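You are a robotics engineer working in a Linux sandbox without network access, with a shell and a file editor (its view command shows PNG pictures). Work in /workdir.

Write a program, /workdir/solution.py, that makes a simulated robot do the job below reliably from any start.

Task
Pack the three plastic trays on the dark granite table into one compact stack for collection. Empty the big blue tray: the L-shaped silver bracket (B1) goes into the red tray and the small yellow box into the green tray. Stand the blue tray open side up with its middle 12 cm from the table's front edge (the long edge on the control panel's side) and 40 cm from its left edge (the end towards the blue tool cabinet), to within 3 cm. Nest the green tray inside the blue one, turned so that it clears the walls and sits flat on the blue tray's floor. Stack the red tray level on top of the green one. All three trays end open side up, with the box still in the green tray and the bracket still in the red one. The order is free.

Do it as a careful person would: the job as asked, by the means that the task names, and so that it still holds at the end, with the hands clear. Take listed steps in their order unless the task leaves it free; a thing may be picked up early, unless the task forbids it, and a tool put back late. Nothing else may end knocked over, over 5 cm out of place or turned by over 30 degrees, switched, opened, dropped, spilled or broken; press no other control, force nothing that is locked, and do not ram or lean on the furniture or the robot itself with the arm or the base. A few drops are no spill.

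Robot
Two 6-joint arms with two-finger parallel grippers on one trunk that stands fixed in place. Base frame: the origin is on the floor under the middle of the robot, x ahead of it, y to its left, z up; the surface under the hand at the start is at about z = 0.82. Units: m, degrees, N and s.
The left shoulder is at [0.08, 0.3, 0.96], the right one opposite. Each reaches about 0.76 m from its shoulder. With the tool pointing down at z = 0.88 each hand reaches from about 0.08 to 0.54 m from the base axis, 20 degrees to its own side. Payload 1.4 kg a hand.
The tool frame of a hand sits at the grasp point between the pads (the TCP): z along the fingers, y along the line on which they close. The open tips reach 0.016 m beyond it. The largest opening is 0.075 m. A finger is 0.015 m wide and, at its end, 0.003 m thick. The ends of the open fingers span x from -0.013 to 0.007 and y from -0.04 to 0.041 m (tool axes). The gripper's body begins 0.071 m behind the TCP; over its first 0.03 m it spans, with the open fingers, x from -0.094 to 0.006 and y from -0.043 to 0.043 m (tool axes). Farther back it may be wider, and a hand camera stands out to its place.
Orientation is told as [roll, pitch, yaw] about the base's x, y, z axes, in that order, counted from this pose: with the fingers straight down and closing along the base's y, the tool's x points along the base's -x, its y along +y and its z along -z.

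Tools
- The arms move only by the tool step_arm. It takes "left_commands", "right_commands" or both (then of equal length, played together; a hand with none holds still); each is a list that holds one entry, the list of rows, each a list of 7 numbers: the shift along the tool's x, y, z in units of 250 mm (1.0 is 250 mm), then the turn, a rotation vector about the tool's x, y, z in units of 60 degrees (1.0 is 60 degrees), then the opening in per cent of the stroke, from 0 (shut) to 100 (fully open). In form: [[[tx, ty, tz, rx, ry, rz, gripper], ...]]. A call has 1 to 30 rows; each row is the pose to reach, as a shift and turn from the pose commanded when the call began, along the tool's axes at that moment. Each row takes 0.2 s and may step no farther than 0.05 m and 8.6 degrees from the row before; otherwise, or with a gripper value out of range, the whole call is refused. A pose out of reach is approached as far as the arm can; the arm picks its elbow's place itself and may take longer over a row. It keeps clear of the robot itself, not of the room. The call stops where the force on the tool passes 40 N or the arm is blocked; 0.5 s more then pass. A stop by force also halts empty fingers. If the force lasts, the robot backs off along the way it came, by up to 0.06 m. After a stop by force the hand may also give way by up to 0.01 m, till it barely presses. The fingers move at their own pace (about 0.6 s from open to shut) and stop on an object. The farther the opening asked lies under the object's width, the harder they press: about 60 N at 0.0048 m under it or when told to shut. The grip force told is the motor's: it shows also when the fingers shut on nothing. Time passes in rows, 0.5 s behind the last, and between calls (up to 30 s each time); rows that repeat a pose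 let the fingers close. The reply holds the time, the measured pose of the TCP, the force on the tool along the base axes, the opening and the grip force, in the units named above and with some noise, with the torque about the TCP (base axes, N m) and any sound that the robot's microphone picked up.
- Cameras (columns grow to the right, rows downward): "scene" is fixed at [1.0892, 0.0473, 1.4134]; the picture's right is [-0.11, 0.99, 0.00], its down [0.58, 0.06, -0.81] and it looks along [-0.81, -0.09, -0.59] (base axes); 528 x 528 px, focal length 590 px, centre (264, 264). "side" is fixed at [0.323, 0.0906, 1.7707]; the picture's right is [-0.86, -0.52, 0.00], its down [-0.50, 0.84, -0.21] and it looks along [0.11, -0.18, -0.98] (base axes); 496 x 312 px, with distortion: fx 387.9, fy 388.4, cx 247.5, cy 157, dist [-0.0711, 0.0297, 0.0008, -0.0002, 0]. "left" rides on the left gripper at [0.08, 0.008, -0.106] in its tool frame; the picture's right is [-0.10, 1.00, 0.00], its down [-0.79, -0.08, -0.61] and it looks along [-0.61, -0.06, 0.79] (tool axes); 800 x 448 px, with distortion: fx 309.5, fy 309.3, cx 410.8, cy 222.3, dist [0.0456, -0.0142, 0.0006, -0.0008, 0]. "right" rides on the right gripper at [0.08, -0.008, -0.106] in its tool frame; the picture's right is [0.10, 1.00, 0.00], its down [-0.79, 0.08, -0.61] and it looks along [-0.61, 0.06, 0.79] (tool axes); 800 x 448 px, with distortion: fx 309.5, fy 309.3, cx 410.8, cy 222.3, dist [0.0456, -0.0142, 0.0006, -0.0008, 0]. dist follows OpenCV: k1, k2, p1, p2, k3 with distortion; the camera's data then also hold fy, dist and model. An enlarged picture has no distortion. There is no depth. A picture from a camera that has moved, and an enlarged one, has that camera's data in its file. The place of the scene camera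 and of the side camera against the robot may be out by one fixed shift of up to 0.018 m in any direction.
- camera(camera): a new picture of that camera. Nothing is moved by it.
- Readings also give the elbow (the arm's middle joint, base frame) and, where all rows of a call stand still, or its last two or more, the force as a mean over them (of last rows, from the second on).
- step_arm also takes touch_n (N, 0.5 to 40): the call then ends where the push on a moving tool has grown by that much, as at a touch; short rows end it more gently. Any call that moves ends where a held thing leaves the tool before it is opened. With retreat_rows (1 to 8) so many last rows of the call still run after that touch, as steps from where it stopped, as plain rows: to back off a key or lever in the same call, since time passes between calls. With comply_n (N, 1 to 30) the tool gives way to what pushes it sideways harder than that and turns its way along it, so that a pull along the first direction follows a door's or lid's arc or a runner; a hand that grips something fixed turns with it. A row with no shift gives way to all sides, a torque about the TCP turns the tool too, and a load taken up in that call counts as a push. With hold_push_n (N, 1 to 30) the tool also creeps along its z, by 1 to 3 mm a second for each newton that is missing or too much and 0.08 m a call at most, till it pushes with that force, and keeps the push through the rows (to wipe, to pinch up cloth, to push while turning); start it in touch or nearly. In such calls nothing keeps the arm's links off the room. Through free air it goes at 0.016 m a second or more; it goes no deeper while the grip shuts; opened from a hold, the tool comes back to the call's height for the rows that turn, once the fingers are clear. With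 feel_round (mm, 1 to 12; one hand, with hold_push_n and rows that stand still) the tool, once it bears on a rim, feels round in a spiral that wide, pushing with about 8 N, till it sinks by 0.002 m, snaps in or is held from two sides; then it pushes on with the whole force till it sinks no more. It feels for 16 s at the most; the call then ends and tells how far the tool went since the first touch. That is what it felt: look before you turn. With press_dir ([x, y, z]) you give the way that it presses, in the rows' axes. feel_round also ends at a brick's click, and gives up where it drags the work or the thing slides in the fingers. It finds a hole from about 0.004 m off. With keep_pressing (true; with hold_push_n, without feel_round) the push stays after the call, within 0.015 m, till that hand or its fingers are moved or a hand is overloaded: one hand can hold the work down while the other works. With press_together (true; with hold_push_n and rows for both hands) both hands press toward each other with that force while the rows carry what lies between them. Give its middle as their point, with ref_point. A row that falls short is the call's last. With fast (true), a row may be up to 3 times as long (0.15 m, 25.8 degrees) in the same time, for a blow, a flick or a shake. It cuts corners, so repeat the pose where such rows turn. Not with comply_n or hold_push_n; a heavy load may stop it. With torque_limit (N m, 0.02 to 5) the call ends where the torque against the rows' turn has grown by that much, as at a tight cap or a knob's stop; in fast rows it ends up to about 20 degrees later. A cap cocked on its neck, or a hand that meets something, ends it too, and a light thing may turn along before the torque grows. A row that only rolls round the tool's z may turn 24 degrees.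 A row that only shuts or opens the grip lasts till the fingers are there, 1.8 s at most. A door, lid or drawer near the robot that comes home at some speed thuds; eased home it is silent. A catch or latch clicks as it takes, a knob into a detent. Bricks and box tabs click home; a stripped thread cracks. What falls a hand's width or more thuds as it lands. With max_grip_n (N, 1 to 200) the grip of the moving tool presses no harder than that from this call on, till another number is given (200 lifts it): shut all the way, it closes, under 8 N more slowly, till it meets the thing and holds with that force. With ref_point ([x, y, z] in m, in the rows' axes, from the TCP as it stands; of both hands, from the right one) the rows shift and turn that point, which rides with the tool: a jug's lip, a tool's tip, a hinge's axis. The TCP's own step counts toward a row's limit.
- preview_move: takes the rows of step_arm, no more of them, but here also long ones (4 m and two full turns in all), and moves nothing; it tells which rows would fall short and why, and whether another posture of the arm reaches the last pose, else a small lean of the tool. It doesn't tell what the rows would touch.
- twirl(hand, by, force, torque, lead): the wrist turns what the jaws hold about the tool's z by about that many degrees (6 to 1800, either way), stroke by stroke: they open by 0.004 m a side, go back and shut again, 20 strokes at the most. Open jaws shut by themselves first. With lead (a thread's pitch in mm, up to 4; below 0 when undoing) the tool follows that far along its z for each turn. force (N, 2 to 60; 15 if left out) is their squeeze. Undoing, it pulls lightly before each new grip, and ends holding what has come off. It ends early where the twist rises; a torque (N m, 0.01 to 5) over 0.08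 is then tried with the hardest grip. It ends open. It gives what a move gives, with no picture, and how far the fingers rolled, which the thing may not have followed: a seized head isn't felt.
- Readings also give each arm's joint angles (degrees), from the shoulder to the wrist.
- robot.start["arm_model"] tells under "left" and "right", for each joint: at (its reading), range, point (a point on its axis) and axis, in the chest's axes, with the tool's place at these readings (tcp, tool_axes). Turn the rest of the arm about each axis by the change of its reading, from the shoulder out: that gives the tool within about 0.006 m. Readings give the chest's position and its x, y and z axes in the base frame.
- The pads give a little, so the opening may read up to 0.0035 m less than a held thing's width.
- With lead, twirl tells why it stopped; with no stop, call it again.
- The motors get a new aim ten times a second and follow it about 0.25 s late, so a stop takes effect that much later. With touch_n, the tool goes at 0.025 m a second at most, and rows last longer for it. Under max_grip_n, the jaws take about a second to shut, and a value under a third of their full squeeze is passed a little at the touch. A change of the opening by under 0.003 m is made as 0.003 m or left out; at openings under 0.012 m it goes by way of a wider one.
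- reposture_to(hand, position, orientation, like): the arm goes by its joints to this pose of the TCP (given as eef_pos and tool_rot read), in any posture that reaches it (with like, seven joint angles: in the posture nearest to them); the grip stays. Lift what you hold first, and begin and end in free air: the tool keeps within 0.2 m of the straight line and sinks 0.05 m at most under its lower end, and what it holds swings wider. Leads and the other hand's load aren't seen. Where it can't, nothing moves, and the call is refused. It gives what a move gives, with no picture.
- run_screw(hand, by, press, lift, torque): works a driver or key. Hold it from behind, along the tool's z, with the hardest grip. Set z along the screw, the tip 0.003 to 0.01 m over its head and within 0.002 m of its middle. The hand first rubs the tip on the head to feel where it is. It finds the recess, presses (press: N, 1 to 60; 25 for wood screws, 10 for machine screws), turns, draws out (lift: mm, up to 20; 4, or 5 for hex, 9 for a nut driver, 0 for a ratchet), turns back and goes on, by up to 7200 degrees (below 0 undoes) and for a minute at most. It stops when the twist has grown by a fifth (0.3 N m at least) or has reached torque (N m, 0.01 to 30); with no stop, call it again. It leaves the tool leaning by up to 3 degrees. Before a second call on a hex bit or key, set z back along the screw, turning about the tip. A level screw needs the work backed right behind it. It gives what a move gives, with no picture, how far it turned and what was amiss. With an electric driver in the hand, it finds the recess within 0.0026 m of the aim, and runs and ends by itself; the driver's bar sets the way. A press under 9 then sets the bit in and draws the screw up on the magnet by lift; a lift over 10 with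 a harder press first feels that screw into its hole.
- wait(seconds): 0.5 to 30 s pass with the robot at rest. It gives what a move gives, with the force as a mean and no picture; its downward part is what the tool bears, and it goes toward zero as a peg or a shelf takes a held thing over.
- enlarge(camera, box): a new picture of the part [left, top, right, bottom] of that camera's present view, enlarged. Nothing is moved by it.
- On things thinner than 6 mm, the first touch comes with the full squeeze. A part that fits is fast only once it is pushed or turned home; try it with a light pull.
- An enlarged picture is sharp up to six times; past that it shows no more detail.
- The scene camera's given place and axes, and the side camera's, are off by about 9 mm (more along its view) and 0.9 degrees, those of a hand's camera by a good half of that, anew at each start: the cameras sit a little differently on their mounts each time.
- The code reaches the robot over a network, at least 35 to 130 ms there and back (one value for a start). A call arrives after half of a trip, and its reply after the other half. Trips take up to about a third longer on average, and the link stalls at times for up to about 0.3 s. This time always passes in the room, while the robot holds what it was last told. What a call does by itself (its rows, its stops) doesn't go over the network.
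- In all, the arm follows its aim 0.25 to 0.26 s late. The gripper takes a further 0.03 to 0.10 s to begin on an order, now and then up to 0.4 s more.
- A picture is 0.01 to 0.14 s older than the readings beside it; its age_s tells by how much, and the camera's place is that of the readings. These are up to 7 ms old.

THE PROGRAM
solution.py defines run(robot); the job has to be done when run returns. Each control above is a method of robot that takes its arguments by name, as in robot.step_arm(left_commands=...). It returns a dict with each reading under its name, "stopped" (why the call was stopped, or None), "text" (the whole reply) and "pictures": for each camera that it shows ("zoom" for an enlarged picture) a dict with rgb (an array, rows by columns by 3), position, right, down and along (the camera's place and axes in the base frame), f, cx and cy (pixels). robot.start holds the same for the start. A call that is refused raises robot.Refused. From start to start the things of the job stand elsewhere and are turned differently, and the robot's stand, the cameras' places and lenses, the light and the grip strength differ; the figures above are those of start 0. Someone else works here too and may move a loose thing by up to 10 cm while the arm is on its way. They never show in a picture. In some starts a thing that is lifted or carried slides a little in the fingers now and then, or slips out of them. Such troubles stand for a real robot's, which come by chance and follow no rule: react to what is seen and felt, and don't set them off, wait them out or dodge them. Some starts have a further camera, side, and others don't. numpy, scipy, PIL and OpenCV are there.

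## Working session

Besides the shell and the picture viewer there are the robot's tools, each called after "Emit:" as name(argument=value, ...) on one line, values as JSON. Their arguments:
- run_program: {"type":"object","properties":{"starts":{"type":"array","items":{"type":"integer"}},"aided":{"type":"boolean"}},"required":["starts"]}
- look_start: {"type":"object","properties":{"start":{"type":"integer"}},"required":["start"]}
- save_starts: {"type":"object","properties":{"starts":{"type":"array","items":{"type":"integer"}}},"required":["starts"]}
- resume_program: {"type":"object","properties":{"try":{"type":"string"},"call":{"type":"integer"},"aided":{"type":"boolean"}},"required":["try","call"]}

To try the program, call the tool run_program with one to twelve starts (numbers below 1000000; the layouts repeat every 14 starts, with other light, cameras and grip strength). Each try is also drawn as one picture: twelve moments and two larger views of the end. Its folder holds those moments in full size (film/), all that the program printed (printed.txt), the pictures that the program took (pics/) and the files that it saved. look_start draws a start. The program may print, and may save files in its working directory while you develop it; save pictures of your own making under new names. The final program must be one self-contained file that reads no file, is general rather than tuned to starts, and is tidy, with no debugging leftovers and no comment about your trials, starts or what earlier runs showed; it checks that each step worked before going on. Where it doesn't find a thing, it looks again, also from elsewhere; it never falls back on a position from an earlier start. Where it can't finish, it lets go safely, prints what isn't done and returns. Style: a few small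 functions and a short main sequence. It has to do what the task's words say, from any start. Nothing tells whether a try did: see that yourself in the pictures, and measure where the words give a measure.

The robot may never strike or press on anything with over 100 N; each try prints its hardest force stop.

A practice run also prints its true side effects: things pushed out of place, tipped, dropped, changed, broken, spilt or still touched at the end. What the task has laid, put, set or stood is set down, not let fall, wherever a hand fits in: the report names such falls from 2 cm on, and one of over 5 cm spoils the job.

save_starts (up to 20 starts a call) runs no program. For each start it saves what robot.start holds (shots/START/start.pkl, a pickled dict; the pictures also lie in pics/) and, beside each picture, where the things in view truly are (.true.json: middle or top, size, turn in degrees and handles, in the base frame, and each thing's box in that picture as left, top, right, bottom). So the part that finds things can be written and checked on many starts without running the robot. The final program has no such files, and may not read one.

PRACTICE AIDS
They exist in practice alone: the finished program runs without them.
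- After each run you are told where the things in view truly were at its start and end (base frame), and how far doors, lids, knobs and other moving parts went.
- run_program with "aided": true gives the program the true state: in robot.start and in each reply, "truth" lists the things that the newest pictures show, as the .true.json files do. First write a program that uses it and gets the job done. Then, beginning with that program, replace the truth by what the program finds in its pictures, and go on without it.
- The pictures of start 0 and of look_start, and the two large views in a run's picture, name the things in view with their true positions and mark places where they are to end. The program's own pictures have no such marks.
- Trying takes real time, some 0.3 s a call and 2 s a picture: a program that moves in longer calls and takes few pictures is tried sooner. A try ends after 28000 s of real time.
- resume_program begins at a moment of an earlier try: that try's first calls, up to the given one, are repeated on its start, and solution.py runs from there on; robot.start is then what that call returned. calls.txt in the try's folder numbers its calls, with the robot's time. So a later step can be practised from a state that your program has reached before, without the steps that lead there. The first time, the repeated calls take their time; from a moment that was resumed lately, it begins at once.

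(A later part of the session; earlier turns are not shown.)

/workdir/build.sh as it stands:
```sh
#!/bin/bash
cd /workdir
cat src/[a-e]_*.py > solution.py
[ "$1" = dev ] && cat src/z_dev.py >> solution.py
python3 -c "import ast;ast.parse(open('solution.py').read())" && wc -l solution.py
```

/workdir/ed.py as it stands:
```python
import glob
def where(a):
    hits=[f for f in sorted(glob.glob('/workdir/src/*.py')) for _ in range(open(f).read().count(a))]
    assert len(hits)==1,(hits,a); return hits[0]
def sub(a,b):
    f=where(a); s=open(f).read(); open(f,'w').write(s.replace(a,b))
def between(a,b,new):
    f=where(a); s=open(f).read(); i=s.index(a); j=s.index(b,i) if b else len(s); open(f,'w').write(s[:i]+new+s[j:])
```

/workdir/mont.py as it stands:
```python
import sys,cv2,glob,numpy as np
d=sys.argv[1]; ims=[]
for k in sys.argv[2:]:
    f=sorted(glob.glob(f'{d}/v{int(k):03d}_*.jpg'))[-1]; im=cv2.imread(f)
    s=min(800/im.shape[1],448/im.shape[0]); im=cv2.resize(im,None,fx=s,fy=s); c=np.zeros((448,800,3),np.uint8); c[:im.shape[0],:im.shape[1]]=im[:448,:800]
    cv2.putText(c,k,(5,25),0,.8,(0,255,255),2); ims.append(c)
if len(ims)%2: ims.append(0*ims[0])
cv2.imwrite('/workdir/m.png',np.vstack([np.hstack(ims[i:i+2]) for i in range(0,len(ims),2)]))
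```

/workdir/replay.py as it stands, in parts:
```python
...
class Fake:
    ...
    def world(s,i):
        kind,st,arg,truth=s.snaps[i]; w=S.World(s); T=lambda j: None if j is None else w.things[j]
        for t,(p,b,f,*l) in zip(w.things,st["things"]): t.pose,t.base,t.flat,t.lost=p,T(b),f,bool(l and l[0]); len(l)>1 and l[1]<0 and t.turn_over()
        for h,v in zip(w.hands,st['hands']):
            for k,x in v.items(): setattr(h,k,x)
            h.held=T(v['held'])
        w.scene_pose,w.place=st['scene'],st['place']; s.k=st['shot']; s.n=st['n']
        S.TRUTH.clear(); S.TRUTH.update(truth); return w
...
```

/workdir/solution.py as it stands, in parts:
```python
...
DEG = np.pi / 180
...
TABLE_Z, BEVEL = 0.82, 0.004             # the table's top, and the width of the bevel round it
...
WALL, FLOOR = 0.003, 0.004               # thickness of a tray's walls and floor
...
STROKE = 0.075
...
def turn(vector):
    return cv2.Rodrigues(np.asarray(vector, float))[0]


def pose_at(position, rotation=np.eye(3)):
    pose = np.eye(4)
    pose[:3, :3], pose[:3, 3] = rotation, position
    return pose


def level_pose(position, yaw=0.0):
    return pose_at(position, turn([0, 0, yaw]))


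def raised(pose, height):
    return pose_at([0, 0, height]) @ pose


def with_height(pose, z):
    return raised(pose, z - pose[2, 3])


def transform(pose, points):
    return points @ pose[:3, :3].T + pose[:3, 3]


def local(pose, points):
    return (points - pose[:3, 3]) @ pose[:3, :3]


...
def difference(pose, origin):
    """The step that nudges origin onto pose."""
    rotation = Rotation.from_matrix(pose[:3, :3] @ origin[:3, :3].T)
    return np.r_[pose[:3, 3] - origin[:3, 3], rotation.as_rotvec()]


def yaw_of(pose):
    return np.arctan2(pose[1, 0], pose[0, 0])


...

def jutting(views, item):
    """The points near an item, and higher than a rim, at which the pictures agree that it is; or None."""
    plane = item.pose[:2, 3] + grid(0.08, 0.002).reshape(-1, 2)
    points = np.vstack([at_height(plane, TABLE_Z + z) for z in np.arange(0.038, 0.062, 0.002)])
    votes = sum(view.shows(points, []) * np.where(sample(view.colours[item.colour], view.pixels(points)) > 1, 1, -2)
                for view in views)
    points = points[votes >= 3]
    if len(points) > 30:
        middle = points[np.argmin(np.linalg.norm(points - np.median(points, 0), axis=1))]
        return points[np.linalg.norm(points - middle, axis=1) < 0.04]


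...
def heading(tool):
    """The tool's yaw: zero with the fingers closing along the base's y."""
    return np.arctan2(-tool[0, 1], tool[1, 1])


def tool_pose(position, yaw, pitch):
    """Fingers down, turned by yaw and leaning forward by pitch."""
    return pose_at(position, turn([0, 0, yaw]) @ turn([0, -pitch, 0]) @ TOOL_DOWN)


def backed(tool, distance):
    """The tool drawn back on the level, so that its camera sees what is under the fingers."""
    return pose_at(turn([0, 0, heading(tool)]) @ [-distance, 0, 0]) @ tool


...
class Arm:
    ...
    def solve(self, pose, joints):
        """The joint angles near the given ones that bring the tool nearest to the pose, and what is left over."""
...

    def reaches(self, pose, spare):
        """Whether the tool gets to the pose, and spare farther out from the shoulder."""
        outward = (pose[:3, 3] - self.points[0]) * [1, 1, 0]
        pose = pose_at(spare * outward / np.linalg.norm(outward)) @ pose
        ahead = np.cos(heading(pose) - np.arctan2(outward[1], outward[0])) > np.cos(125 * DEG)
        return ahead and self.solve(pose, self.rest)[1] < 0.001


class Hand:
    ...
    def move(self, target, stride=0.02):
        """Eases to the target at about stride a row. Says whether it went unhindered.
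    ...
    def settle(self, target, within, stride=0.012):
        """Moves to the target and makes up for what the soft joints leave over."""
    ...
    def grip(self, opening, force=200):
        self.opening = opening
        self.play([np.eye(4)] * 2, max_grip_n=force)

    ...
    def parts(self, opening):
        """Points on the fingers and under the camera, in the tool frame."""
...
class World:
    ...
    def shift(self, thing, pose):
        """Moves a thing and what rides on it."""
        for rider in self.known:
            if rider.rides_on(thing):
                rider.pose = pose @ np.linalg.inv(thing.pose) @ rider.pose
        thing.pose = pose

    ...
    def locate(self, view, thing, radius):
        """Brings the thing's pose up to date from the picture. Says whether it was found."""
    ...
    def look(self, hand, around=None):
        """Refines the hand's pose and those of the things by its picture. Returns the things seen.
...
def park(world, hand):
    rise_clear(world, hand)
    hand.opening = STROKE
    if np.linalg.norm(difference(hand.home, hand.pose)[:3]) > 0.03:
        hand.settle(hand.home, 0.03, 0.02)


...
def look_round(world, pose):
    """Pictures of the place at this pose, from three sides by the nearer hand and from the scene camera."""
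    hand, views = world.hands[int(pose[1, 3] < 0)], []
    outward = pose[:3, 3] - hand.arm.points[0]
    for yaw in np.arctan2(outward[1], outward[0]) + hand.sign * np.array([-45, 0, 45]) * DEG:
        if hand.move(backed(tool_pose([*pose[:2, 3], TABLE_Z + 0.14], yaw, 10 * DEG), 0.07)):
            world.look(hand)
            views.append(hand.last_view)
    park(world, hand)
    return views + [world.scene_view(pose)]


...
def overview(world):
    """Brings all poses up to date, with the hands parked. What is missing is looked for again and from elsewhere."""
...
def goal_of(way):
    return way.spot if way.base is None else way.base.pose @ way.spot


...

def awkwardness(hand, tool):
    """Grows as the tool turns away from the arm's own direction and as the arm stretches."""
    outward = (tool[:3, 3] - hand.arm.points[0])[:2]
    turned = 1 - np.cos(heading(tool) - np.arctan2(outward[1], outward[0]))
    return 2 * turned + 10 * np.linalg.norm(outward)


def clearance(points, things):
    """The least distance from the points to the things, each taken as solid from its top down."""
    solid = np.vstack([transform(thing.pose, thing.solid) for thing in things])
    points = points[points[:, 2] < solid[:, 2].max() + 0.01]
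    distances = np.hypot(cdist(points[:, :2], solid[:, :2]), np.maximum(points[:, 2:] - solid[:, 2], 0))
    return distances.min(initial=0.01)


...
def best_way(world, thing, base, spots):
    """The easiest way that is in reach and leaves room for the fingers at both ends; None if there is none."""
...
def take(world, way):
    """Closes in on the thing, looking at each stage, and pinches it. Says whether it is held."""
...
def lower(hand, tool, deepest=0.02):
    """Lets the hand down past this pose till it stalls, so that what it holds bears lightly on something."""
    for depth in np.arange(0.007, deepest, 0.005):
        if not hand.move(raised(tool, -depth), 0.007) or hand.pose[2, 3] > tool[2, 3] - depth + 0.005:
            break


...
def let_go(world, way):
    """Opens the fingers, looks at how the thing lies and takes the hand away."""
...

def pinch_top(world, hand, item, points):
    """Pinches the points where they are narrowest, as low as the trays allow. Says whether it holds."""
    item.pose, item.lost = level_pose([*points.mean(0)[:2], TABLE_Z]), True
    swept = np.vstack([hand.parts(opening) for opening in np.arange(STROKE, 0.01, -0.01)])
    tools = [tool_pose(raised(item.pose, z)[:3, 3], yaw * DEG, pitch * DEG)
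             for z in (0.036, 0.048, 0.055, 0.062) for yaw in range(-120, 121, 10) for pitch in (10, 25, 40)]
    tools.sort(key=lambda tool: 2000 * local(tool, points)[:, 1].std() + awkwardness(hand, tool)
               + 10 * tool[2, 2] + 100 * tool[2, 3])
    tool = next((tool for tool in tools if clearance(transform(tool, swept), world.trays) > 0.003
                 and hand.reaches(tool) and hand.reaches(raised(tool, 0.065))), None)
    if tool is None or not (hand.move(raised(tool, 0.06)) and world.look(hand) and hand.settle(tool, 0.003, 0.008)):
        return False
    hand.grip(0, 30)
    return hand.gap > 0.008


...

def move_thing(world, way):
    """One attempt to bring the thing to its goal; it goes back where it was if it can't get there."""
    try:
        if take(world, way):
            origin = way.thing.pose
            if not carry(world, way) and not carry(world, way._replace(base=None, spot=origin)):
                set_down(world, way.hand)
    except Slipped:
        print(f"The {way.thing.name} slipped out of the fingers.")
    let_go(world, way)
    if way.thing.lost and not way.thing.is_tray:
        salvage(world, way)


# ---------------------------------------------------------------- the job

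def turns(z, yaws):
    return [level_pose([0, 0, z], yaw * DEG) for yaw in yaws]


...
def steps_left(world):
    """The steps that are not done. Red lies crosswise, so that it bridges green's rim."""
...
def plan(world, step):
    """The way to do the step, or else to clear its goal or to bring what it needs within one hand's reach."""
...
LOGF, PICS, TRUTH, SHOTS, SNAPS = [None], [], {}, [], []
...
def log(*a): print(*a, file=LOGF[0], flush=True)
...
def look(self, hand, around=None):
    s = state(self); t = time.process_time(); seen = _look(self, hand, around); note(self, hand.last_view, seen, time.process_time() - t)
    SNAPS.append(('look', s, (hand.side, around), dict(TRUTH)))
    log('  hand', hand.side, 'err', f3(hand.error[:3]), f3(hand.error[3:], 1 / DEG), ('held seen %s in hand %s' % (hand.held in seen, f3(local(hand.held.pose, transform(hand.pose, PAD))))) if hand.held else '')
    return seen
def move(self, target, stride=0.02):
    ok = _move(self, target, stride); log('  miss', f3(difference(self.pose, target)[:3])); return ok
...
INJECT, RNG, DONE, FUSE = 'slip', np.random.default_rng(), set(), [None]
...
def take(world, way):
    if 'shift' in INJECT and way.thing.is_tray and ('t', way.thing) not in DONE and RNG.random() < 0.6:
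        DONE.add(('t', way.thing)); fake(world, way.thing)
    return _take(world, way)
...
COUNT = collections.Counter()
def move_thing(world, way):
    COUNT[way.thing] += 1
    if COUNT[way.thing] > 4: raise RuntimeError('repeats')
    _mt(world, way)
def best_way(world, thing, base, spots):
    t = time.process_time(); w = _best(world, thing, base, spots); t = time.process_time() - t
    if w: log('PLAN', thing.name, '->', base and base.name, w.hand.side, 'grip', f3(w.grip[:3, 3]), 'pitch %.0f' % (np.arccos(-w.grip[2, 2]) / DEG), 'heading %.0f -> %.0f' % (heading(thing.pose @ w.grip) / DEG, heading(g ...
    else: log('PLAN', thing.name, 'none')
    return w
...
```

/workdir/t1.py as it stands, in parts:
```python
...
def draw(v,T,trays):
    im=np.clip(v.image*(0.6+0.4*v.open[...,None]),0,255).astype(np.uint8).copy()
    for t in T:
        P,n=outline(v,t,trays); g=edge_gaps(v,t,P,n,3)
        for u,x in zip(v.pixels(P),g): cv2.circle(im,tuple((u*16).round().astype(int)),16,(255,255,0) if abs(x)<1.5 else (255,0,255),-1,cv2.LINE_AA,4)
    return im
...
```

```bash
cd /workdir && cat > p2.py <<'E'
from ed import *
sub('''def jutting(views, item):
    """The points near an item, and higher than a rim, at which the pictures agree that it is; or None."""''',
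'''def upstanding(views, item):
    """The points near an item, too high for it to lie flat, at which the pictures agree that it is; or None."""''')
sub('np.arange(0.038, 0.062, 0.002)','np.arange(0.022, 0.062, 0.002)')
sub('''def awkwardness(hand, tool):
    """Grows as the tool turns away from the arm's own direction and as the arm stretches."""
    outward = (tool[:3, 3] - hand.arm.points[0])[:2]
    turned = 1 - np.cos(heading(tool) - np.arctan2(outward[1], outward[0]))
    return 2 * turned + 10 * np.linalg.norm(outward)
''','''def awkwardness(hand, tool):
    """Grows as the tool turns away from the arm's own direction and as the arm stretches."""
    yaw, distance = hand.arm.bearing(tool)
    return 2 * (1 - np.cos(heading(tool) - yaw)) + 10 * distance
''')
sub('''    def reaches(self, pose, spare):
        """Whether the tool gets to the pose, and spare farther out from the shoulder."""
        outward = (pose[:3, 3] - self.points[0]) * [1, 1, 0]
        pose = pose_at(spare * outward / np.linalg.norm(outward)) @ pose
        ahead = np.cos(heading(pose) - np.arctan2(outward[1], outward[0])) > np.cos(125 * DEG)
        return ahead and self.solve(pose, self.rest)[1] < 0.001
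''','''    def bearing(self, pose):
        """The direction of the pose from the shoulder, and its level distance."""
        x, y, _ = pose[:3, 3] - self.points[0]
        return np.arctan2(y, x), np.hypot(x, y)

    def reaches(self, pose, spare):
        """Whether the tool gets to the pose, and spare farther out from the shoulder."""
        yaw, _ = self.bearing(pose)
        ahead = np.cos(heading(pose) - yaw) > np.cos(125 * DEG)
        return ahead and self.solve(shifted(pose, yaw, spare), self.rest)[1] < 0.001
''')
sub('''def with_height(pose, z):''','''def shifted(pose, yaw, distance):
    return pose_at([distance * np.cos(yaw), distance * np.sin(yaw), 0]) @ pose


def with_height(pose, z):''')
sub('''    return pose_at(turn([0, 0, heading(tool)]) @ [-distance, 0, 0]) @ tool''','''    return shifted(tool, heading(tool), -distance)''')
sub('''    outward = pose[:3, 3] - hand.arm.points[0]
    for yaw in np.arctan2(outward[1], outward[0]) + hand.sign''','''    for yaw in hand.arm.bearing(pose)[0] + hand.sign''')
between('''def pinch_top(''','''def move_thing(''','''def move_thing(''')
sub('''def move_thing(def move_thing(''','''def move_thing(''')
sub('''# ---------------------------------------------------------------- the job
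''','''# ---------------------------------------------------------------- an item that has fallen badly

def lies_flat(world, views, item):
    """Whether three pictures agree on where the item lies."""
    return any(world.locate(view, item, 0.1) and sum(world.locate(each, item, 0) for each in views) > 2
               for view in views[1:3])


def come_down(world, hand, tool):
    return hand.move(raised(tool, 0.06)) and world.look(hand) and hand.settle(tool, 0.003, 0.008)


def pinch_top(world, hand, points):
    """Pinches the points where they are narrowest, as low as the trays allow. Says whether it holds."""
    swept = np.vstack([hand.parts(opening) for opening in np.arange(STROKE, 0.01, -0.01)])
    tools = [tool_pose([*points.mean(0)[:2], TABLE_Z + z], yaw * DEG, pitch * DEG)
             for z in (0.036, 0.048, 0.055, 0.062) for yaw in range(-120, 121, 10) for pitch in (10, 25, 40)]
    tools.sort(key=lambda tool: 2000 * local(tool, points)[:, 1].std() + awkwardness(hand, tool)
               + 10 * tool[2, 2] + 100 * tool[2, 3])
    tool = next((tool for tool in tools if clearance(transform(tool, swept), world.trays) > 0.003
                 and hand.reaches(tool) and hand.reaches(raised(tool, 0.065))), None)
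    if tool is None or not come_down(world, hand, tool):
        return False
    hand.grip(0, 30)
    return hand.gap > 0.008


def lay_in(way):
    """Lets the pinched item down in its tray, leaning so that it comes to lie flat."""
    hand, above = way.hand, raised(way.hand.pose, 0.065)
    end = with_height(goal_of(way) @ way.grip @ pose_at(0, turn([30 * DEG, 0, 0])), above[2, 3])
    if hand.settle(above, 0.005) and hand.settle(end, 0.005):
        way.thing.pose = goal_of(way)
    lower(hand, raised(hand.pose, -0.045), 0.055)
    hand.grip(min(hand.gap + 0.016, STROKE))


def draw_off(world, hand, points):
    """Lays the shut fingertips on the points and draws them away from the nearest walls."""
    walls = np.vstack([transform(tray.pose, tray.solid) for tray in world.trays])
    top = pose_at([*np.median(points, 0)[:2], points[:, 2].max() + 0.02])
    away = max(np.arange(0, 360, 20) * DEG, key=lambda yaw: cdist([shifted(top, yaw, 0.025)[:3, 3]], walls).min())
    tool = shifted(tool_pose(top[:3, 3], hand.arm.bearing(top)[0], 10 * DEG), away, 0.005)
    hand.opening = 0
    if come_down(world, hand, tool):
        lower(hand, tool, tool[2, 3] - TABLE_Z - 0.02)
        hand.move(raised(shifted(hand.pose, away, 0.025), -0.008), 0.005)


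def salvage(world, way):
    """Deals with an item that stands on its edge, lies on a rim or leans against a wall."""
    hand, item = way.hand, way.thing
    for attempt in range(6):
        views = look_round(world, item.pose)
        points = upstanding(views, item)
        if points is None or lies_flat(world, views, item):
            return
        item.pose, item.lost = level_pose([*points.mean(0)[:2], TABLE_Z]), True
        over_rims = points[points[:, 2] > TABLE_Z + 0.037]
        if attempt % 2 or len(over_rims) < 60:
            draw_off(world, hand, points)
        elif pinch_top(world, hand, over_rims):
            lay_in(way)
        park(world, hand)


# ---------------------------------------------------------------- the job
''')
E
python3 p2.py && cat > x_drop.py <<'E'

INJECT = ''
BUDGET = 1100
def state_of(world, name):
    tr = TRUTH[name]; c = np.array(tr['centre'])
    t = max(world.trays, key=lambda t: -np.max(np.abs(local(t.pose, c)[:2]) - t.size[:2] / 2))
    return '%s T%d z%.0f %s%+.0f' % (name[-3:], tr['tilt'], 1000 * (tr['foot_top_z'][1] - .82), t.name[:3], -1000 * np.max(np.abs(local(t.pose, c)[:2]) - t.size[:2] / 2))
CUR = [None, None]
_pinch, _draw = pinch_top, draw_off
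def pinch_top(world, hand, points):
    s = state_of(*CUR); ok = _pinch(world, hand, points); log('INJECT pinch@%d' % world.robot.n, s[4:], 'gap %.0f' % (1000 * hand.gap)); return ok
def draw_off(world, hand, points):
    s = state_of(*CUR); _draw(world, hand, points); log('INJECT draw@%d' % world.robot.n, s[4:])
_pack = pack
def pack(world):
    overview(world); move_thing(world, plan(world, steps_left(world)[0]))
    B = world.bracket, world.red, 'angle bracket'; X = world.box, world.green, 'stylus box'
    for item, tray, name in (B, B, B, X, B, B, B):
        overview(world); CUR[:] = world, name
        if TRUTH[name]['foot_top_z'][1] > .85: continue
        way = best_way(world, item, tray, turns(FLOOR, range(0, 360, 45)))
        if not way: continue
        if not take(world, way): let_go(world, way); continue
        hand = way.hand; goal = goal_of(way); line = np.linspace(item.pose[:3, 3], goal[:3, 3], 200)
        if item.base is tray: line = np.linspace(goal[:3, 3], world.blue.pose[:3, 3], 200)
        if item.base is None: line = np.linspace(goal[:3, 3], world.blue.pose[:3, 3], 200)
        t = tray if RNG.random() < .4 else world.blue
        d = np.max(np.abs(local(t.pose, line)[:, :2]) - t.size[:2] / 2, 1); i = np.argmin(np.abs(d - RNG.uniform(-.02, .02)))
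        hand.settle(raised(hand.pose, .873 - item.pose[2, 3]), .005)
        spot = level_pose([*line[i, :2], .873], yaw_of(item.pose) + i / 200 * difference(goal, item.pose)[5])
        hand.settle(spot @ np.linalg.inv(hand.in_hand), .005); world.shift(item, hand.pose @ hand.in_hand)
        let_go(world, way); s = state_of(world, name); log('INJECT |drop', s)
        if item.lost: salvage(world, way)
        if state_of(world, name)[:11] != s[:11]: log('INJECT end', state_of(world, name)[4:])
    COUNT.clear(); _pack(world)
E
./build.sh dev && cat x_drop.py >> solution.py && python3 -c "import solution" && awk 'length>120{print FILENAME": "FNR": "length}' src/[a-e]*.py
```

```text
1463 solution.py
```

Emit:
run_program(starts=[1,5,6,9,11], aided=true)

```text
start 1: the program ran to its end; ended at 476 s after 281 calls; force stops 0; side effects: none; picture: runs/024_start1/film.png
truly, at the start (base frame, m): angle bracket middle [0.579, -0.063, 0.831], turned -90.0 degrees; reject tray middle [0.52, 0.172, 0.837], turned -131.0 degrees; stylus box middle [0.576, -0.153, 0.832], turned 0.0 degrees; pass tray middle [0.449, -0.338, 0.837], turned 16.0 degrees; incoming tray middle [0.546, -0.091, 0.834], turned -90.0 degrees; granite table middle [0.95, -0.48, 0.755], turned -90.0 degrees; speed dial middle [0.64, -0.278, 0.852], turned to 75.0 degrees (shut 0.0, open 150.0); program dial middle [0.64, -0.344, 0.852], turned to 0.0 degrees (shut 0.0, open 150.0); minus y key middle [0.646, -0.428, 0.847], slid to -0.0 (shut 0.0, open 0.003); minus x key middle [0.676, -0.398, 0.847], slid to -0.0 (shut 0.0, open 0.003); dome light switch middle [0.706, -0.305, 0.846], turned to -11.0 degrees (shut -11.0, open 11.0); back light switch middle [0.706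, -0.34, 0.846], turned to -11.0 degrees (shut -11.0, open 11.0); ring light switch middle [0.706, -0.27, 0.846], turned to 11.0 degrees (shut -11.0, open 11.0); plus x key middle [0.676, -0.458, 0.847], slid to -0.0 (shut 0.0, open 0.003); down key middle [0.654, -0.504, 0.847], slid to -0.0 (shut 0.0, open 0.003); plus y key middle [0.706, -0.428, 0.847], slid to -0.0 (shut 0.0, open 0.003)
truly, at the end (base frame, m): angle bracket middle [0.493, -0.049, 0.87], turned -29.0 degrees; reject tray middle [0.474, -0.046, 0.876], turned 177.0 degrees; stylus box middle [0.473, -0.044, 0.839], turned 43.0 degrees; pass tray middle [0.472, -0.043, 0.841], turned 87.0 degrees; incoming tray middle [0.471, -0.046, 0.834], turned -92.0 degrees; granite table middle [0.95, -0.48, 0.755], turned -90.0 degrees; program dial middle [0.64, -0.344, 0.852], turned to 0.0 degrees (shut 0.0, open 150.0); speed dial middle [0.64, -0.278, 0.852], turned to 75.0 degrees (shut 0.0, open 150.0); minus y key middle [0.646, -0.428, 0.847], slid to -0.0 (shut 0.0, open 0.003); minus x key middle [0.676, -0.398, 0.847], slid to -0.0 (shut 0.0, open 0.003); down key middle [0.654, -0.504, 0.847], slid to -0.0 (shut 0.0, open 0.003); plus x key middle [0.676, -0.458, 0.847], slid to -0.0 (shut 0.0, open 0.003); back light switch middle [0.706, -0.34, 0.846], turned to -11.0 degrees (shut -11.0, open 11.0); park key middle [0.654, -0.55, 0.847], slid to -0.0 (shut 0.0, open 0.003); dome light switch middle [0.706, -0.305, 0.846], turned to -11.0 degrees (shut -11.0, open 11.0); plus y key middle [0.706, -0.428, 0.847], slid to -0.0 (shut 0.0, open 0.003)
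truly, parts that move: speed dial turns from 0 (shut) to 150 (open) degrees: 75 at the start, 75 to 75 on the way, 75 at the end; program dial turns from 0 (shut) to 150 (open) degrees: 0 at the start, 0 to 0 on the way, 0 at the end; minus y key slides from 0 (shut) to 3 (open) mm: -0 at the start, -0 to -0 on the way, -0 at the end; minus x key slides from 0 (shut) to 3 (open) mm: -0 at the start, -0 to -0 on the way, -0 at the end; dome light switch turns from -11 (shut) to 11 (open) degrees: -11 at the start, -11 to -11 on the way, -11 at the end; back light switch turns from -11 (shut) to 11 (open) degrees: -11 at the start, -11 to -11 on the way, -11 at the end; ring light switch turns from -11 (shut) to 11 (open) degrees: 11 at the start, 11 to 11 on the way, 11 at the end; plus x key slides from 0 (shut) to 3 (open) mm: -0 at the start, -0 to -0 on the way, -0 at the end
The trays are stacked, with the box in the green one and the bracket in the red one.

start 5: the program ran to its end; ended at 684 s after 410 calls; force stops 0; side effects: none; picture: runs/024_start5/film.png
truly, at the start (base frame, m): angle bracket middle [0.578, 0.076, 0.831], turned -90.0 degrees; reject tray middle [0.463, 0.262, 0.837], turned -129.0 degrees; stylus box middle [0.575, -0.014, 0.832], turned 0.0 degrees; pass tray middle [0.437, -0.248, 0.837], turned -44.0 degrees; incoming tray middle [0.545, 0.048, 0.834], turned -90.0 degrees; granite table middle [0.95, -0.38, 0.755], turned -90.0 degrees; program dial middle [0.64, -0.244, 0.852], turned to 0.0 degrees (shut 0.0, open 150.0); minus y key middle [0.646, -0.328, 0.847], slid to -0.0 (shut 0.0, open 0.003); speed dial middle [0.64, -0.178, 0.852], turned to 75.0 degrees (shut 0.0, open 150.0); down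 key middle [0.654, -0.404, 0.847], slid to -0.0 (shut 0.0, open 0.003); minus x key middle [0.676, -0.298, 0.847], slid to -0.0 (shut 0.0, open 0.003); plus x key middle [0.676, -0.358, 0.847], slid to -0.0 (shut 0.0, open 0.003); park key middle [0.654, -0.45, 0.847], slid to -0.0 (shut 0.0, open 0.003); plus y key middle [0.706, -0.328, 0.847], slid to -0.0 (shut 0.0, open 0.003); back light switch middle [0.706, -0.24, 0.846], turned to -11.0 degrees (shut -11.0, open 11.0); run key middle [0.654, -0.49, 0.847], slid to -0.0 (shut 0.0, open 0.003)
truly, at the end (base frame, m): angle bracket middle [0.454, 0.069, 0.87], turned 149.0 degrees; reject tray middle [0.475, 0.054, 0.876], turned 180.0 degrees; stylus box middle [0.441, 0.067, 0.839], turned -70.0 degrees; pass tray middle [0.472, 0.054, 0.841], turned -90.0 degrees; incoming tray middle [0.466, 0.052, 0.834], turned -89.0 degrees; granite table middle [0.95, -0.38, 0.755], turned -90.0 degrees; minus y key middle [0.646, -0.328, 0.847], slid to -0.0 (shut 0.0, open 0.003); down key middle [0.654, -0.404, 0.847], slid to -0.0 (shut 0.0, open 0.003); park key middle [0.654, -0.45, 0.847], slid to -0.0 (shut 0.0, open 0.003); program dial middle [0.64, -0.244, 0.852], turned to 0.0 degrees (shut 0.0, open 150.0); run key middle [0.654, -0.49, 0.847], slid to -0.0 (shut 0.0, open 0.003); plus x key middle [0.676, -0.358, 0.847], slid to -0.0 (shut 0.0, open 0.003); minus x key middle [0.676, -0.298, 0.847], slid to -0.0 (shut 0.0, open 0.003); up key middle [0.701, -0.404, 0.847], slid to -0.0 (shut 0.0, open 0.003); speed dial middle [0.64, -0.178, 0.852], turned to 75.0 degrees (shut 0.0, open 150.0); zero key middle [0.701, -0.45, 0.847], slid to -0.0 (shut 0.0, open 0.003)
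truly, parts that move: program dial turns from 0 (shut) to 150 (open) degrees: 0 at the start, 0 to 0 on the way, 0 at the end; minus y key slides from 0 (shut) to 3 (open) mm: -0 at the start, -0 to -0 on the way, -0 at the end; speed dial turns from 0 (shut) to 150 (open) degrees: 75 at the start, 75 to 75 on the way, 75 at the end; down key slides from 0 (shut) to 3 (open) mm: -0 at the start, -0 to -0 on the way, -0 at the end; minus x key slides from 0 (shut) to 3 (open) mm: -0 at the start, -0 to -0 on the way, -0 at the end; plus x key slides from 0 (shut) to 3 (open) mm: -0 at the start, -0 to -0 on the way, -0 at the end; park key slides from 0 (shut) to 3 (open) mm: -0 at the start, -0 to -0 on the way, -0 at the end; plus y key slides from 0 (shut) to 3 (open) mm: -0 at the start, -0 to -0 on the way, -0 at the end
The trays are stacked, with the box in the green one and the bracket in the red one.

start 6: the program ran to its end; ended at 765 s after 427 calls; force stops 0; side effects: none; picture: runs/024_start6/film.png
truly, at the start (base frame, m): angle bracket middle [0.632, -0.025, 0.831], turned -90.0 degrees; reject tray middle [0.499, 0.166, 0.837], turned 124.0 degrees; stylus box middle [0.629, -0.115, 0.832], turned 0.0 degrees; pass tray middle [0.518, -0.331, 0.837], turned 20.0 degrees; incoming tray middle [0.599, -0.053, 0.834], turned -90.0 degrees; granite table middle [0.95, -0.48, 0.755], turned -90.0 degrees; speed dial middle [0.64, -0.278, 0.852], turned to 75.0 degrees (shut 0.0, open 150.0); program dial middle [0.64, -0.344, 0.852], turned to 0.0 degrees (shut 0.0, open 150.0); minus y key middle [0.646, -0.428, 0.847], slid to -0.0 (shut 0.0, open 0.003); minus x key middle [0.676, -0.398, 0.847], slid to -0.0 (shut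 0.0, open 0.003); dome light switch middle [0.706, -0.305, 0.846], turned to -11.0 degrees (shut -11.0, open 11.0); back light switch middle [0.706, -0.34, 0.846], turned to -11.0 degrees (shut -11.0, open 11.0); ring light switch middle [0.706, -0.27, 0.846], turned to 11.0 degrees (shut -11.0, open 11.0); plus x key middle [0.676, -0.458, 0.847], slid to -0.0 (shut 0.0, open 0.003); down key middle [0.654, -0.504, 0.847], slid to -0.0 (shut 0.0, open 0.003); plus y key middle [0.706, -0.428, 0.847], slid to -0.0 (shut 0.0, open 0.003)
truly, at the end (base frame, m): angle bracket middle [0.468, -0.035, 0.87], turned -147.0 degrees; reject tray middle [0.462, -0.047, 0.876], turned 1.0 degrees; stylus box middle [0.45, -0.057, 0.836], turned 121.0 degrees; pass tray middle [0.462, -0.046, 0.841], turned 90.0 degrees; incoming tray middle [0.462, -0.048, 0.834], turned -90.0 degrees; granite table middle [0.95, -0.48, 0.755], turned -90.0 degrees; program dial middle [0.64, -0.344, 0.852], turned to 0.0 degrees (shut 0.0, open 150.0); minus y key middle [0.646, -0.428, 0.847], slid to -0.0 (shut 0.0, open 0.003); speed dial middle [0.64, -0.278, 0.852], turned to 75.0 degrees (shut 0.0, open 150.0); minus x key middle [0.676, -0.398, 0.847], slid to -0.0 (shut 0.0, open 0.003); down key middle [0.654, -0.504, 0.847], slid to -0.0 (shut 0.0, open 0.003); plus x key middle [0.676, -0.458, 0.847], slid to -0.0 (shut 0.0, open 0.003); park key middle [0.654, -0.55, 0.847], slid to -0.0 (shut 0.0, open 0.003); back light switch middle [0.706, -0.34, 0.846], turned to -11.0 degrees (shut -11.0, open 11.0); plus y key middle [0.706, -0.428, 0.847], slid to -0.0 (shut 0.0, open 0.003); dome light switch middle [0.706, -0.305, 0.846], turned to -11.0 degrees (shut -11.0, open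 11.0)
truly, parts that move: speed dial turns from 0 (shut) to 150 (open) degrees: 75 at the start, 75 to 75 on the way, 75 at the end; program dial turns from 0 (shut) to 150 (open) degrees: 0 at the start, 0 to 0 on the way, 0 at the end; minus y key slides from 0 (shut) to 3 (open) mm: -0 at the start, -0 to -0 on the way, -0 at the end; minus x key slides from 0 (shut) to 3 (open) mm: -0 at the start, -0 to -0 on the way, -0 at the end; dome light switch turns from -11 (shut) to 11 (open) degrees: -11 at the start, -11 to -11 on the way, -11 at the end; back light switch turns from -11 (shut) to 11 (open) degrees: -11 at the start, -11 to -11 on the way, -11 at the end; ring light switch turns from -11 (shut) to 11 (open) degrees: 11 at the start, 11 to 11 on the way, 11 at the end; plus x key slides from 0 (shut) to 3 (open) mm: -0 at the start, -0 to -0 on the way, -0 at the end
The trays are stacked, with the box in the green one and the bracket in the red one.

start 9: the program ran to its end; ended at 390 s after 279 calls; force stops 0; side effects: none; picture: runs/024_start9/film.png
truly, at the start (base frame, m): angle bracket middle [0.604, 0.083, 0.831], turned -90.0 degrees; reject tray middle [0.518, 0.272, 0.837], turned -157.0 degrees; stylus box middle [0.601, -0.007, 0.832], turned 0.0 degrees; pass tray middle [0.46, -0.193, 0.837], turned 14.0 degrees; incoming tray middle [0.571, 0.055, 0.834], turned -90.0 degrees; granite table middle [0.95, -0.43, 0.755], turned -90.0 degrees; program dial middle [0.64, -0.294, 0.852], turned to 0.0 degrees (shut 0.0, open 150.0); speed dial middle [0.64, -0.228, 0.852], turned to 75.0 degrees (shut 0.0, open 150.0); minus y key middle [0.646, -0.378, 0.847], slid to -0.0 (shut 0.0, open 0.003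); minus x key middle [0.676, -0.348, 0.847], slid to -0.0 (shut 0.0, open 0.003); plus x key middle [0.676, -0.408, 0.847], slid to -0.0 (shut 0.0, open 0.003); down key middle [0.654, -0.454, 0.847], slid to -0.0 (shut 0.0, open 0.003); back light switch middle [0.706, -0.29, 0.846], turned to -11.0 degrees (shut -11.0, open 11.0); dome light switch middle [0.706, -0.255, 0.846], turned to -11.0 degrees (shut -11.0, open 11.0); plus y key middle [0.706, -0.378, 0.847], slid to -0.0 (shut 0.0, open 0.003); ring light switch middle [0.706, -0.22, 0.846], turned to 11.0 degrees (shut -11.0, open 11.0)
truly, at the end (base frame, m): angle bracket middle [0.477, 0.005, 0.87], turned -43.0 degrees; reject tray middle [0.469, 0.004, 0.876], turned -180.0 degrees; stylus box middle [0.469, 0.0, 0.836], turned 90.0 degrees; pass tray middle [0.467, 0.004, 0.841], turned 90.0 degrees; incoming tray middle [0.466, 0.003, 0.834], turned -89.0 degrees; granite table middle [0.95, -0.43, 0.755], turned -90.0 degrees; program dial middle [0.64, -0.294, 0.852], turned to 0.0 degrees (shut 0.0, open 150.0); minus y key middle [0.646, -0.378, 0.847], slid to -0.0 (shut 0.0, open 0.003); speed dial middle [0.64, -0.228, 0.852], turned to 75.0 degrees (shut 0.0, open 150.0); down key middle [0.654, -0.454, 0.847], slid to -0.0 (shut 0.0, open 0.003); minus x key middle [0.676, -0.348, 0.847], slid to -0.0 (shut 0.0, open 0.003); plus x key middle [0.676, -0.408, 0.847], slid to -0.0 (shut 0.0, open 0.003); park key middle [0.654, -0.5, 0.847], slid to -0.0 (shut 0.0, open 0.003); plus y key middle [0.706, -0.378, 0.847], slid to -0.0 (shut 0.0, open 0.003); run key middle [0.654, -0.54, 0.847], slid to -0.0 (shut 0.0, open 0.003); back light switch middle [0.706, -0.29, 0.846], turned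 to -11.0 degrees (shut -11.0, open 11.0)
truly, parts that move: program dial turns from 0 (shut) to 150 (open) degrees: 0 at the start, 0 to 0 on the way, 0 at the end; speed dial turns from 0 (shut) to 150 (open) degrees: 75 at the start, 75 to 75 on the way, 75 at the end; minus y key slides from 0 (shut) to 3 (open) mm: -0 at the start, -0 to -0 on the way, -0 at the end; minus x key slides from 0 (shut) to 3 (open) mm: -0 at the start, -0 to -0 on the way, -0 at the end; plus x key slides from 0 (shut) to 3 (open) mm: -0 at the start, -0 to -0 on the way, -0 at the end; down key slides from 0 (shut) to 3 (open) mm: -0 at the start, -0 to -0 on the way, -0 at the end; back light switch turns from -11 (shut) to 11 (open) degrees: -11 at the start, -11 to -11 on the way, -11 at the end; dome light switch turns from -11 (shut) to 11 (open) degrees: -11 at the start, -11 to -11 on the way, -11 at the end
The blue tray slipped out of the fingers.
The trays are stacked, with the box in the green one and the bracket in the red one.

start 11: the program ran to its end; ended at 353 s after 179 calls; force stops 0; side effects: none; picture: runs/024_start11/film.png
truly, at the start (base frame, m): angle bracket middle [0.61, -0.004, 0.831], turned -90.0 degrees; reject tray middle [0.556, 0.221, 0.837], turned 133.0 degrees; stylus box middle [0.607, -0.094, 0.832], turned 0.0 degrees; pass tray middle [0.478, -0.22, 0.837], turned -147.0 degrees; incoming tray middle [0.577, -0.032, 0.834], turned -90.0 degrees; granite table middle [0.95, -0.43, 0.755], turned -90.0 degrees; program dial middle [0.64, -0.294, 0.852], turned to 0.0 degrees (shut 0.0, open 150.0); speed dial middle [0.64, -0.228, 0.852], turned to 75.0 degrees (shut 0.0, open 150.0); minus y key middle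 [0.646, -0.378, 0.847], slid to -0.0 (shut 0.0, open 0.003); minus x key middle [0.676, -0.348, 0.847], slid to -0.0 (shut 0.0, open 0.003); plus x key middle [0.676, -0.408, 0.847], slid to -0.0 (shut 0.0, open 0.003); down key middle [0.654, -0.454, 0.847], slid to -0.0 (shut 0.0, open 0.003); back light switch middle [0.706, -0.29, 0.846], turned to -11.0 degrees (shut -11.0, open 11.0); dome light switch middle [0.706, -0.255, 0.846], turned to -11.0 degrees (shut -11.0, open 11.0); plus y key middle [0.706, -0.378, 0.847], slid to -0.0 (shut 0.0, open 0.003); ring light switch middle [0.706, -0.22, 0.846], turned to 11.0 degrees (shut -11.0, open 11.0)
truly, at the end (base frame, m): angle bracket middle [0.631, 0.129, 0.868], turned -30.0 degrees; reject tray middle [0.556, 0.222, 0.837], turned 133.0 degrees; stylus box middle [0.664, 0.116, 0.843], turned 60.0 degrees; pass tray middle [0.478, -0.22, 0.837], turned -147.0 degrees; incoming tray middle [0.581, 0.126, 0.863], turned -28.0 degrees; granite table middle [0.95, -0.43, 0.755], turned -90.0 degrees; minus y key middle [0.646, -0.378, 0.847], slid to -0.0 (shut 0.0, open 0.003); program dial middle [0.64, -0.294, 0.852], turned to 0.0 degrees (shut 0.0, open 150.0); down key middle [0.654, -0.454, 0.847], slid to -0.0 (shut 0.0, open 0.003); speed dial middle [0.64, -0.228, 0.852], turned to 75.0 degrees (shut 0.0, open 150.0); minus x key middle [0.676, -0.348, 0.847], slid to -0.0 (shut 0.0, open 0.003); plus x key middle [0.676, -0.408, 0.847], slid to -0.0 (shut 0.0, open 0.003); park key middle [0.654, -0.5, 0.847], slid to -0.0 (shut 0.0, open 0.003); run key middle [0.654, -0.54, 0.847], slid to -0.0 (shut 0.0, open 0.003); plus y key middle [0.706, -0.378, 0.847], slid to -0.0 (shut 0.0, open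 0.003); up key middle [0.701, -0.454, 0.847], slid to -0.0 (shut 0.0, open 0.003)
truly, parts that move: program dial turns from 0 (shut) to 150 (open) degrees: 0 at the start, 0 to 0 on the way, 0 at the end; speed dial turns from 0 (shut) to 150 (open) degrees: 75 at the start, 75 to 75 on the way, 75 at the end; minus y key slides from 0 (shut) to 3 (open) mm: -0 at the start, -0 to -0 on the way, -0 at the end; minus x key slides from 0 (shut) to 3 (open) mm: -0 at the start, -0 to -0 on the way, -0 at the end; plus x key slides from 0 (shut) to 3 (open) mm: -0 at the start, -0 to -0 on the way, -0 at the end; down key slides from 0 (shut) to 3 (open) mm: -0 at the start, -0 to -0 on the way, -0 at the end; back light switch turns from -11 (shut) to 11 (open) degrees: -11 at the start, -11 to -11 on the way, -11 at the end; dome light switch turns from -11 (shut) to 11 (open) degrees: -11 at the start, -11 to -11 on the way, -11 at the end
Stopped: the bracket was not found. Not in place: blue tray, bracket, yellow box, green tray, red tray.
```

```bash
cd /workdir && for s in 1 5 6 9 11; do echo == $s; grep -a '^INJECT\|^PLAN.*none' runs/024_start$s/dev.txt | cut -c8-70 | tr '\n' ';'; echo; done
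```

```text
== 1
|drop ket T9 z51 blu-9;pinch@60 T9 z51 blu-10 gap 75;draw@72 T9 z51 blu-10;pinch@83 T9 z51 blu-10 gap 75;draw@94 T9 z51 blu-11;pinch@106 T9 z51 blu-11 gap 75;draw@117 T9 z51 blu-12;|drop box T90 z26 blu+37;pinch@173 T9 z51 blu-10 gap 39;
== 5
|drop ket T24 z47 blu+29;pinch@66 T24 z47 blu+29 gap 25;end T0 z19 red+33;|drop ket T0 z43 blu+9;pinch@118 T0 z43 blu+9 gap 38;end T0 z19 red+31;|drop ket T90 z54 blu+24;pinch@169 T90 z54 blu+24 gap 0;draw@185 T90 z54 blu+23;end T180 z19 blu+27;|drop box T90 z60 gre-20;pinch@226 T90 z60 gre-21 gap 15;end T90 z26 gre+25;|drop ket T56 z47 blu-10;pinch@270 T56 z47 blu-10 gap 17;end T180 z19 red+36;|drop ket T180 z19 red+36;|drop ket T90 z50 red-12;pinch@335 T90 z50 red-12 gap 15;end T0 z19 red+38;
== 6
|drop ket T10 z51 blu-6;pinch@65 T10 z51 blu-7 gap 0;draw@81 T90 z60 red-5;end T0 z15 red-3;|drop ket T180 z15 blu-14;|drop ket T90 z46 blu-29;pinch@143 T90 z46 blu-30 gap 15;end T0 z19 red+28;|drop box T93 z64 gre-14;|drop ket T0 z50 red+15;pinch@203 T0 z50 red+15 gap 17;end T0 z19 red+49;|drop ket T0 z50 red+7;pinch@252 T0 z50 red+6 gap 17;end T0 z19 red+46;|drop ket T86 z55 red+10;pinch@302 T86 z55 red+10 gap 15;end T180 z19 red+40;pinch@349 T180 z19 red+41 gap 15;
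== 9
|drop ket T0 z19 blu+37;acket none;acket none;|drop box T180 z16 blu-42;acket none;acket none;acket none;
== 11
|drop ket T0 z19 blu+30;|drop ket T48 z48 blu+18;pinch@89 T48 z48 blu+18 gap 18;draw@110 T55 z93 red+17;pinch@123 T55 z93 red+17 gap 18;end T94 z78 red-53;
```

```bash
cd /workdir && cat show.py | head -20; python3 show.py 024_start11 84 100 bra | cut -c1-170; echo; python3 show.py 024_start1 56 73 bra | cut -c1-170; python3 mont.py runs/024_start11 $(grep -ao 'SEE v0\(7[5-9]\|8[0-9]\|9[0-9]\)' runs/024_start11/dev.txt | cut -c6- | sed 's/^0*//' | uniq | tail -6)
```

```text
import sys,re
d,a,b=sys.argv[1],int(sys.argv[2]),int(sys.argv[3]); keys=sys.argv[4].split(',') if len(sys.argv)>4 else ['blu','gre','red','yel','bra']
n=0; out=[]
for l in open(f'runs/{d}/dev.txt'):
    l=l.rstrip()
    m=re.match(r'\s+#(\d+)|SEE v(\d+)',l)
    if m: n=int(m.group(1) or m.group(2))
    if not a<=n<=b: continue
    if l.startswith('SEE'):
        parts=l.split(' ',3)[3].split(' | '); out.append('SEE %d '%n+' | '.join(p for p in parts if p[:3] in keys))
    elif l.startswith('  hand') and out: out[-1]+=' H'+l.split('err')[1].replace('held seen ','').replace(' in hand','')
    elif l.startswith('  miss') and out: out[-1]+=l[1:]
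    elif l.startswith('   #'):
        l=re.sub(r' (left|right) rows (\d+) len',lambda m:m.group(1)[0].upper(),l.strip()); l=re.sub(r' rot \([^)]*\)','',l); l=re.sub(r' t \d+ ?','',l); l=re.sub(r"\['stops so far.*",'',l); out.append(' '+l.replace(' -> ','').replace(' gap ',' ')[:230])
    else: out.append(l)
print('\n'.join(out))
 #84L 378 g100(532,56,921) F (-8,4,-2) 74.9 miss (2,1,2)
SEE 85 bra (533,59,-0) 0 t0 e(14,20,-19)91 T48 H (5,4,-4) (1,1,-1)
 #86L 54 g100(527,52,856) F (6,-2,-0) 74.9 miss (-1,-1,-4)
 #87L 10 g100(530,56,864) F (-7,2,-2) 74.9 miss (2,3,4)
 #88L 11 g100(528,50,860) F (13,-4,0) 74.9 miss (-1,-3,-0)
 #89L 0 g0(525,50,859) F (6,-3,-1) 17.5
INJECT pinch@89 T48 z48 blu+18 gap 18
 #90L 57 g0(524,50,918) F (-7,4,-4) 17.5 miss (-1,1,-6)
 #91L 15 g0(525,51,923) F (-2,0,-4) 17.5 miss (-0,2,-1)
 #92L 165 g0(567,208,921) F (7,1,-0) 17.5 miss (1,1,-3)
 #93L 61 g0(577,200,892) F (5,1,4) 17.5 miss (10,-8,23)
 #94L 0 g45(578,199,894) F (0,0,0) 33.6
 #95L 316 g100(348,367,1020) F (2,-1,1) 74.9 miss (-7,1,-14)
 #96L 204 g100(514,273,964) F (-7,0,-3) 74.9 miss (0,0,-0)
SEE 97 bra (567,226,4) -2 t0 e(-19,44,-54)13 T55 H (3,2,-3) (-0,0,-1)
 #98L 52 g100(488,229,963) F (6,-0,2) 74.9 miss (1,-1,-0)
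SEE 99 bra (567,226,4) -2 t0 e(-19,44,-54)13 T55 H (3,2,-2) (0,1,-1)
 #100L 54 g100(500,178,961) F (2,-1,2) 74.9 miss (-0,1,-1)

SEE 56 bra! (511,64,0) -69 t0 e(-5,5,-31)-11 T9 H (2,12,-8) (4,4,-3)
 #57L 341 g100(358,357,1036) F (-4,-2,-3) 75.0 miss (-0,-0,-2)
 #59L 359 g100(532,38,938) F (-14,9,-5) 75.0 miss (27,-12,14)
SEE 60 bra! (514,67,0) 0 t0 e(-2,8,-31)58 T9 H (1,8,-6) (3,4,-3)
INJECT pinch@60 T9 z51 blu-10 gap 75
 #61L 386 g100(355,370,1069) F (6,-0,4) 75.0 miss (-4,9,32)
 #62L 36 g100(349,359,1036) F (6,2,4) 75.0 miss (-10,-3,-1)
 #63L 286 g100(487,120,967) F (-6,3,-2) 75.0 miss (1,0,1)
SEE 64 bra! (514,67,0) 0 t0 e(-2,8,-31)58 T9 H (2,10,-9) (2,3,-3)
 #65L 57 g100(444,83,966) F (2,0,-1) 75.0 miss (0,-0,-3)
SEE 66 bra! (514,67,0) 0 t0 e(-2,8,-31)58 T9 H (3,13,-8) (3,4,-4)
 #67L 56 g100(438,29,971) F (2,-1,1) 75.0 miss (1,1,3)
SEE 68 bra! (514,67,0) 0 t0 e(-2,8,-31)58 T9 H (2,12,-8) (4,4,-3)
 #69L 347 g100(357,357,1036) F (0,-2,0) 75.0 miss (-0,-1,-2)
 #71L 339 g0(523,42,984) F (-12,6,-6) 0.0 miss (23,-11,16)
SEE 72 bra! (514,67,0) 0 t0 e(-2,8,-31)58 T9 H (2,8,-6) (3,4,-3)
INJECT draw@72 T9 z51 blu-10
 #73L 367 g100(356,360,1066) F (4,0,2) 75.0 miss (-2,-2,29)
```

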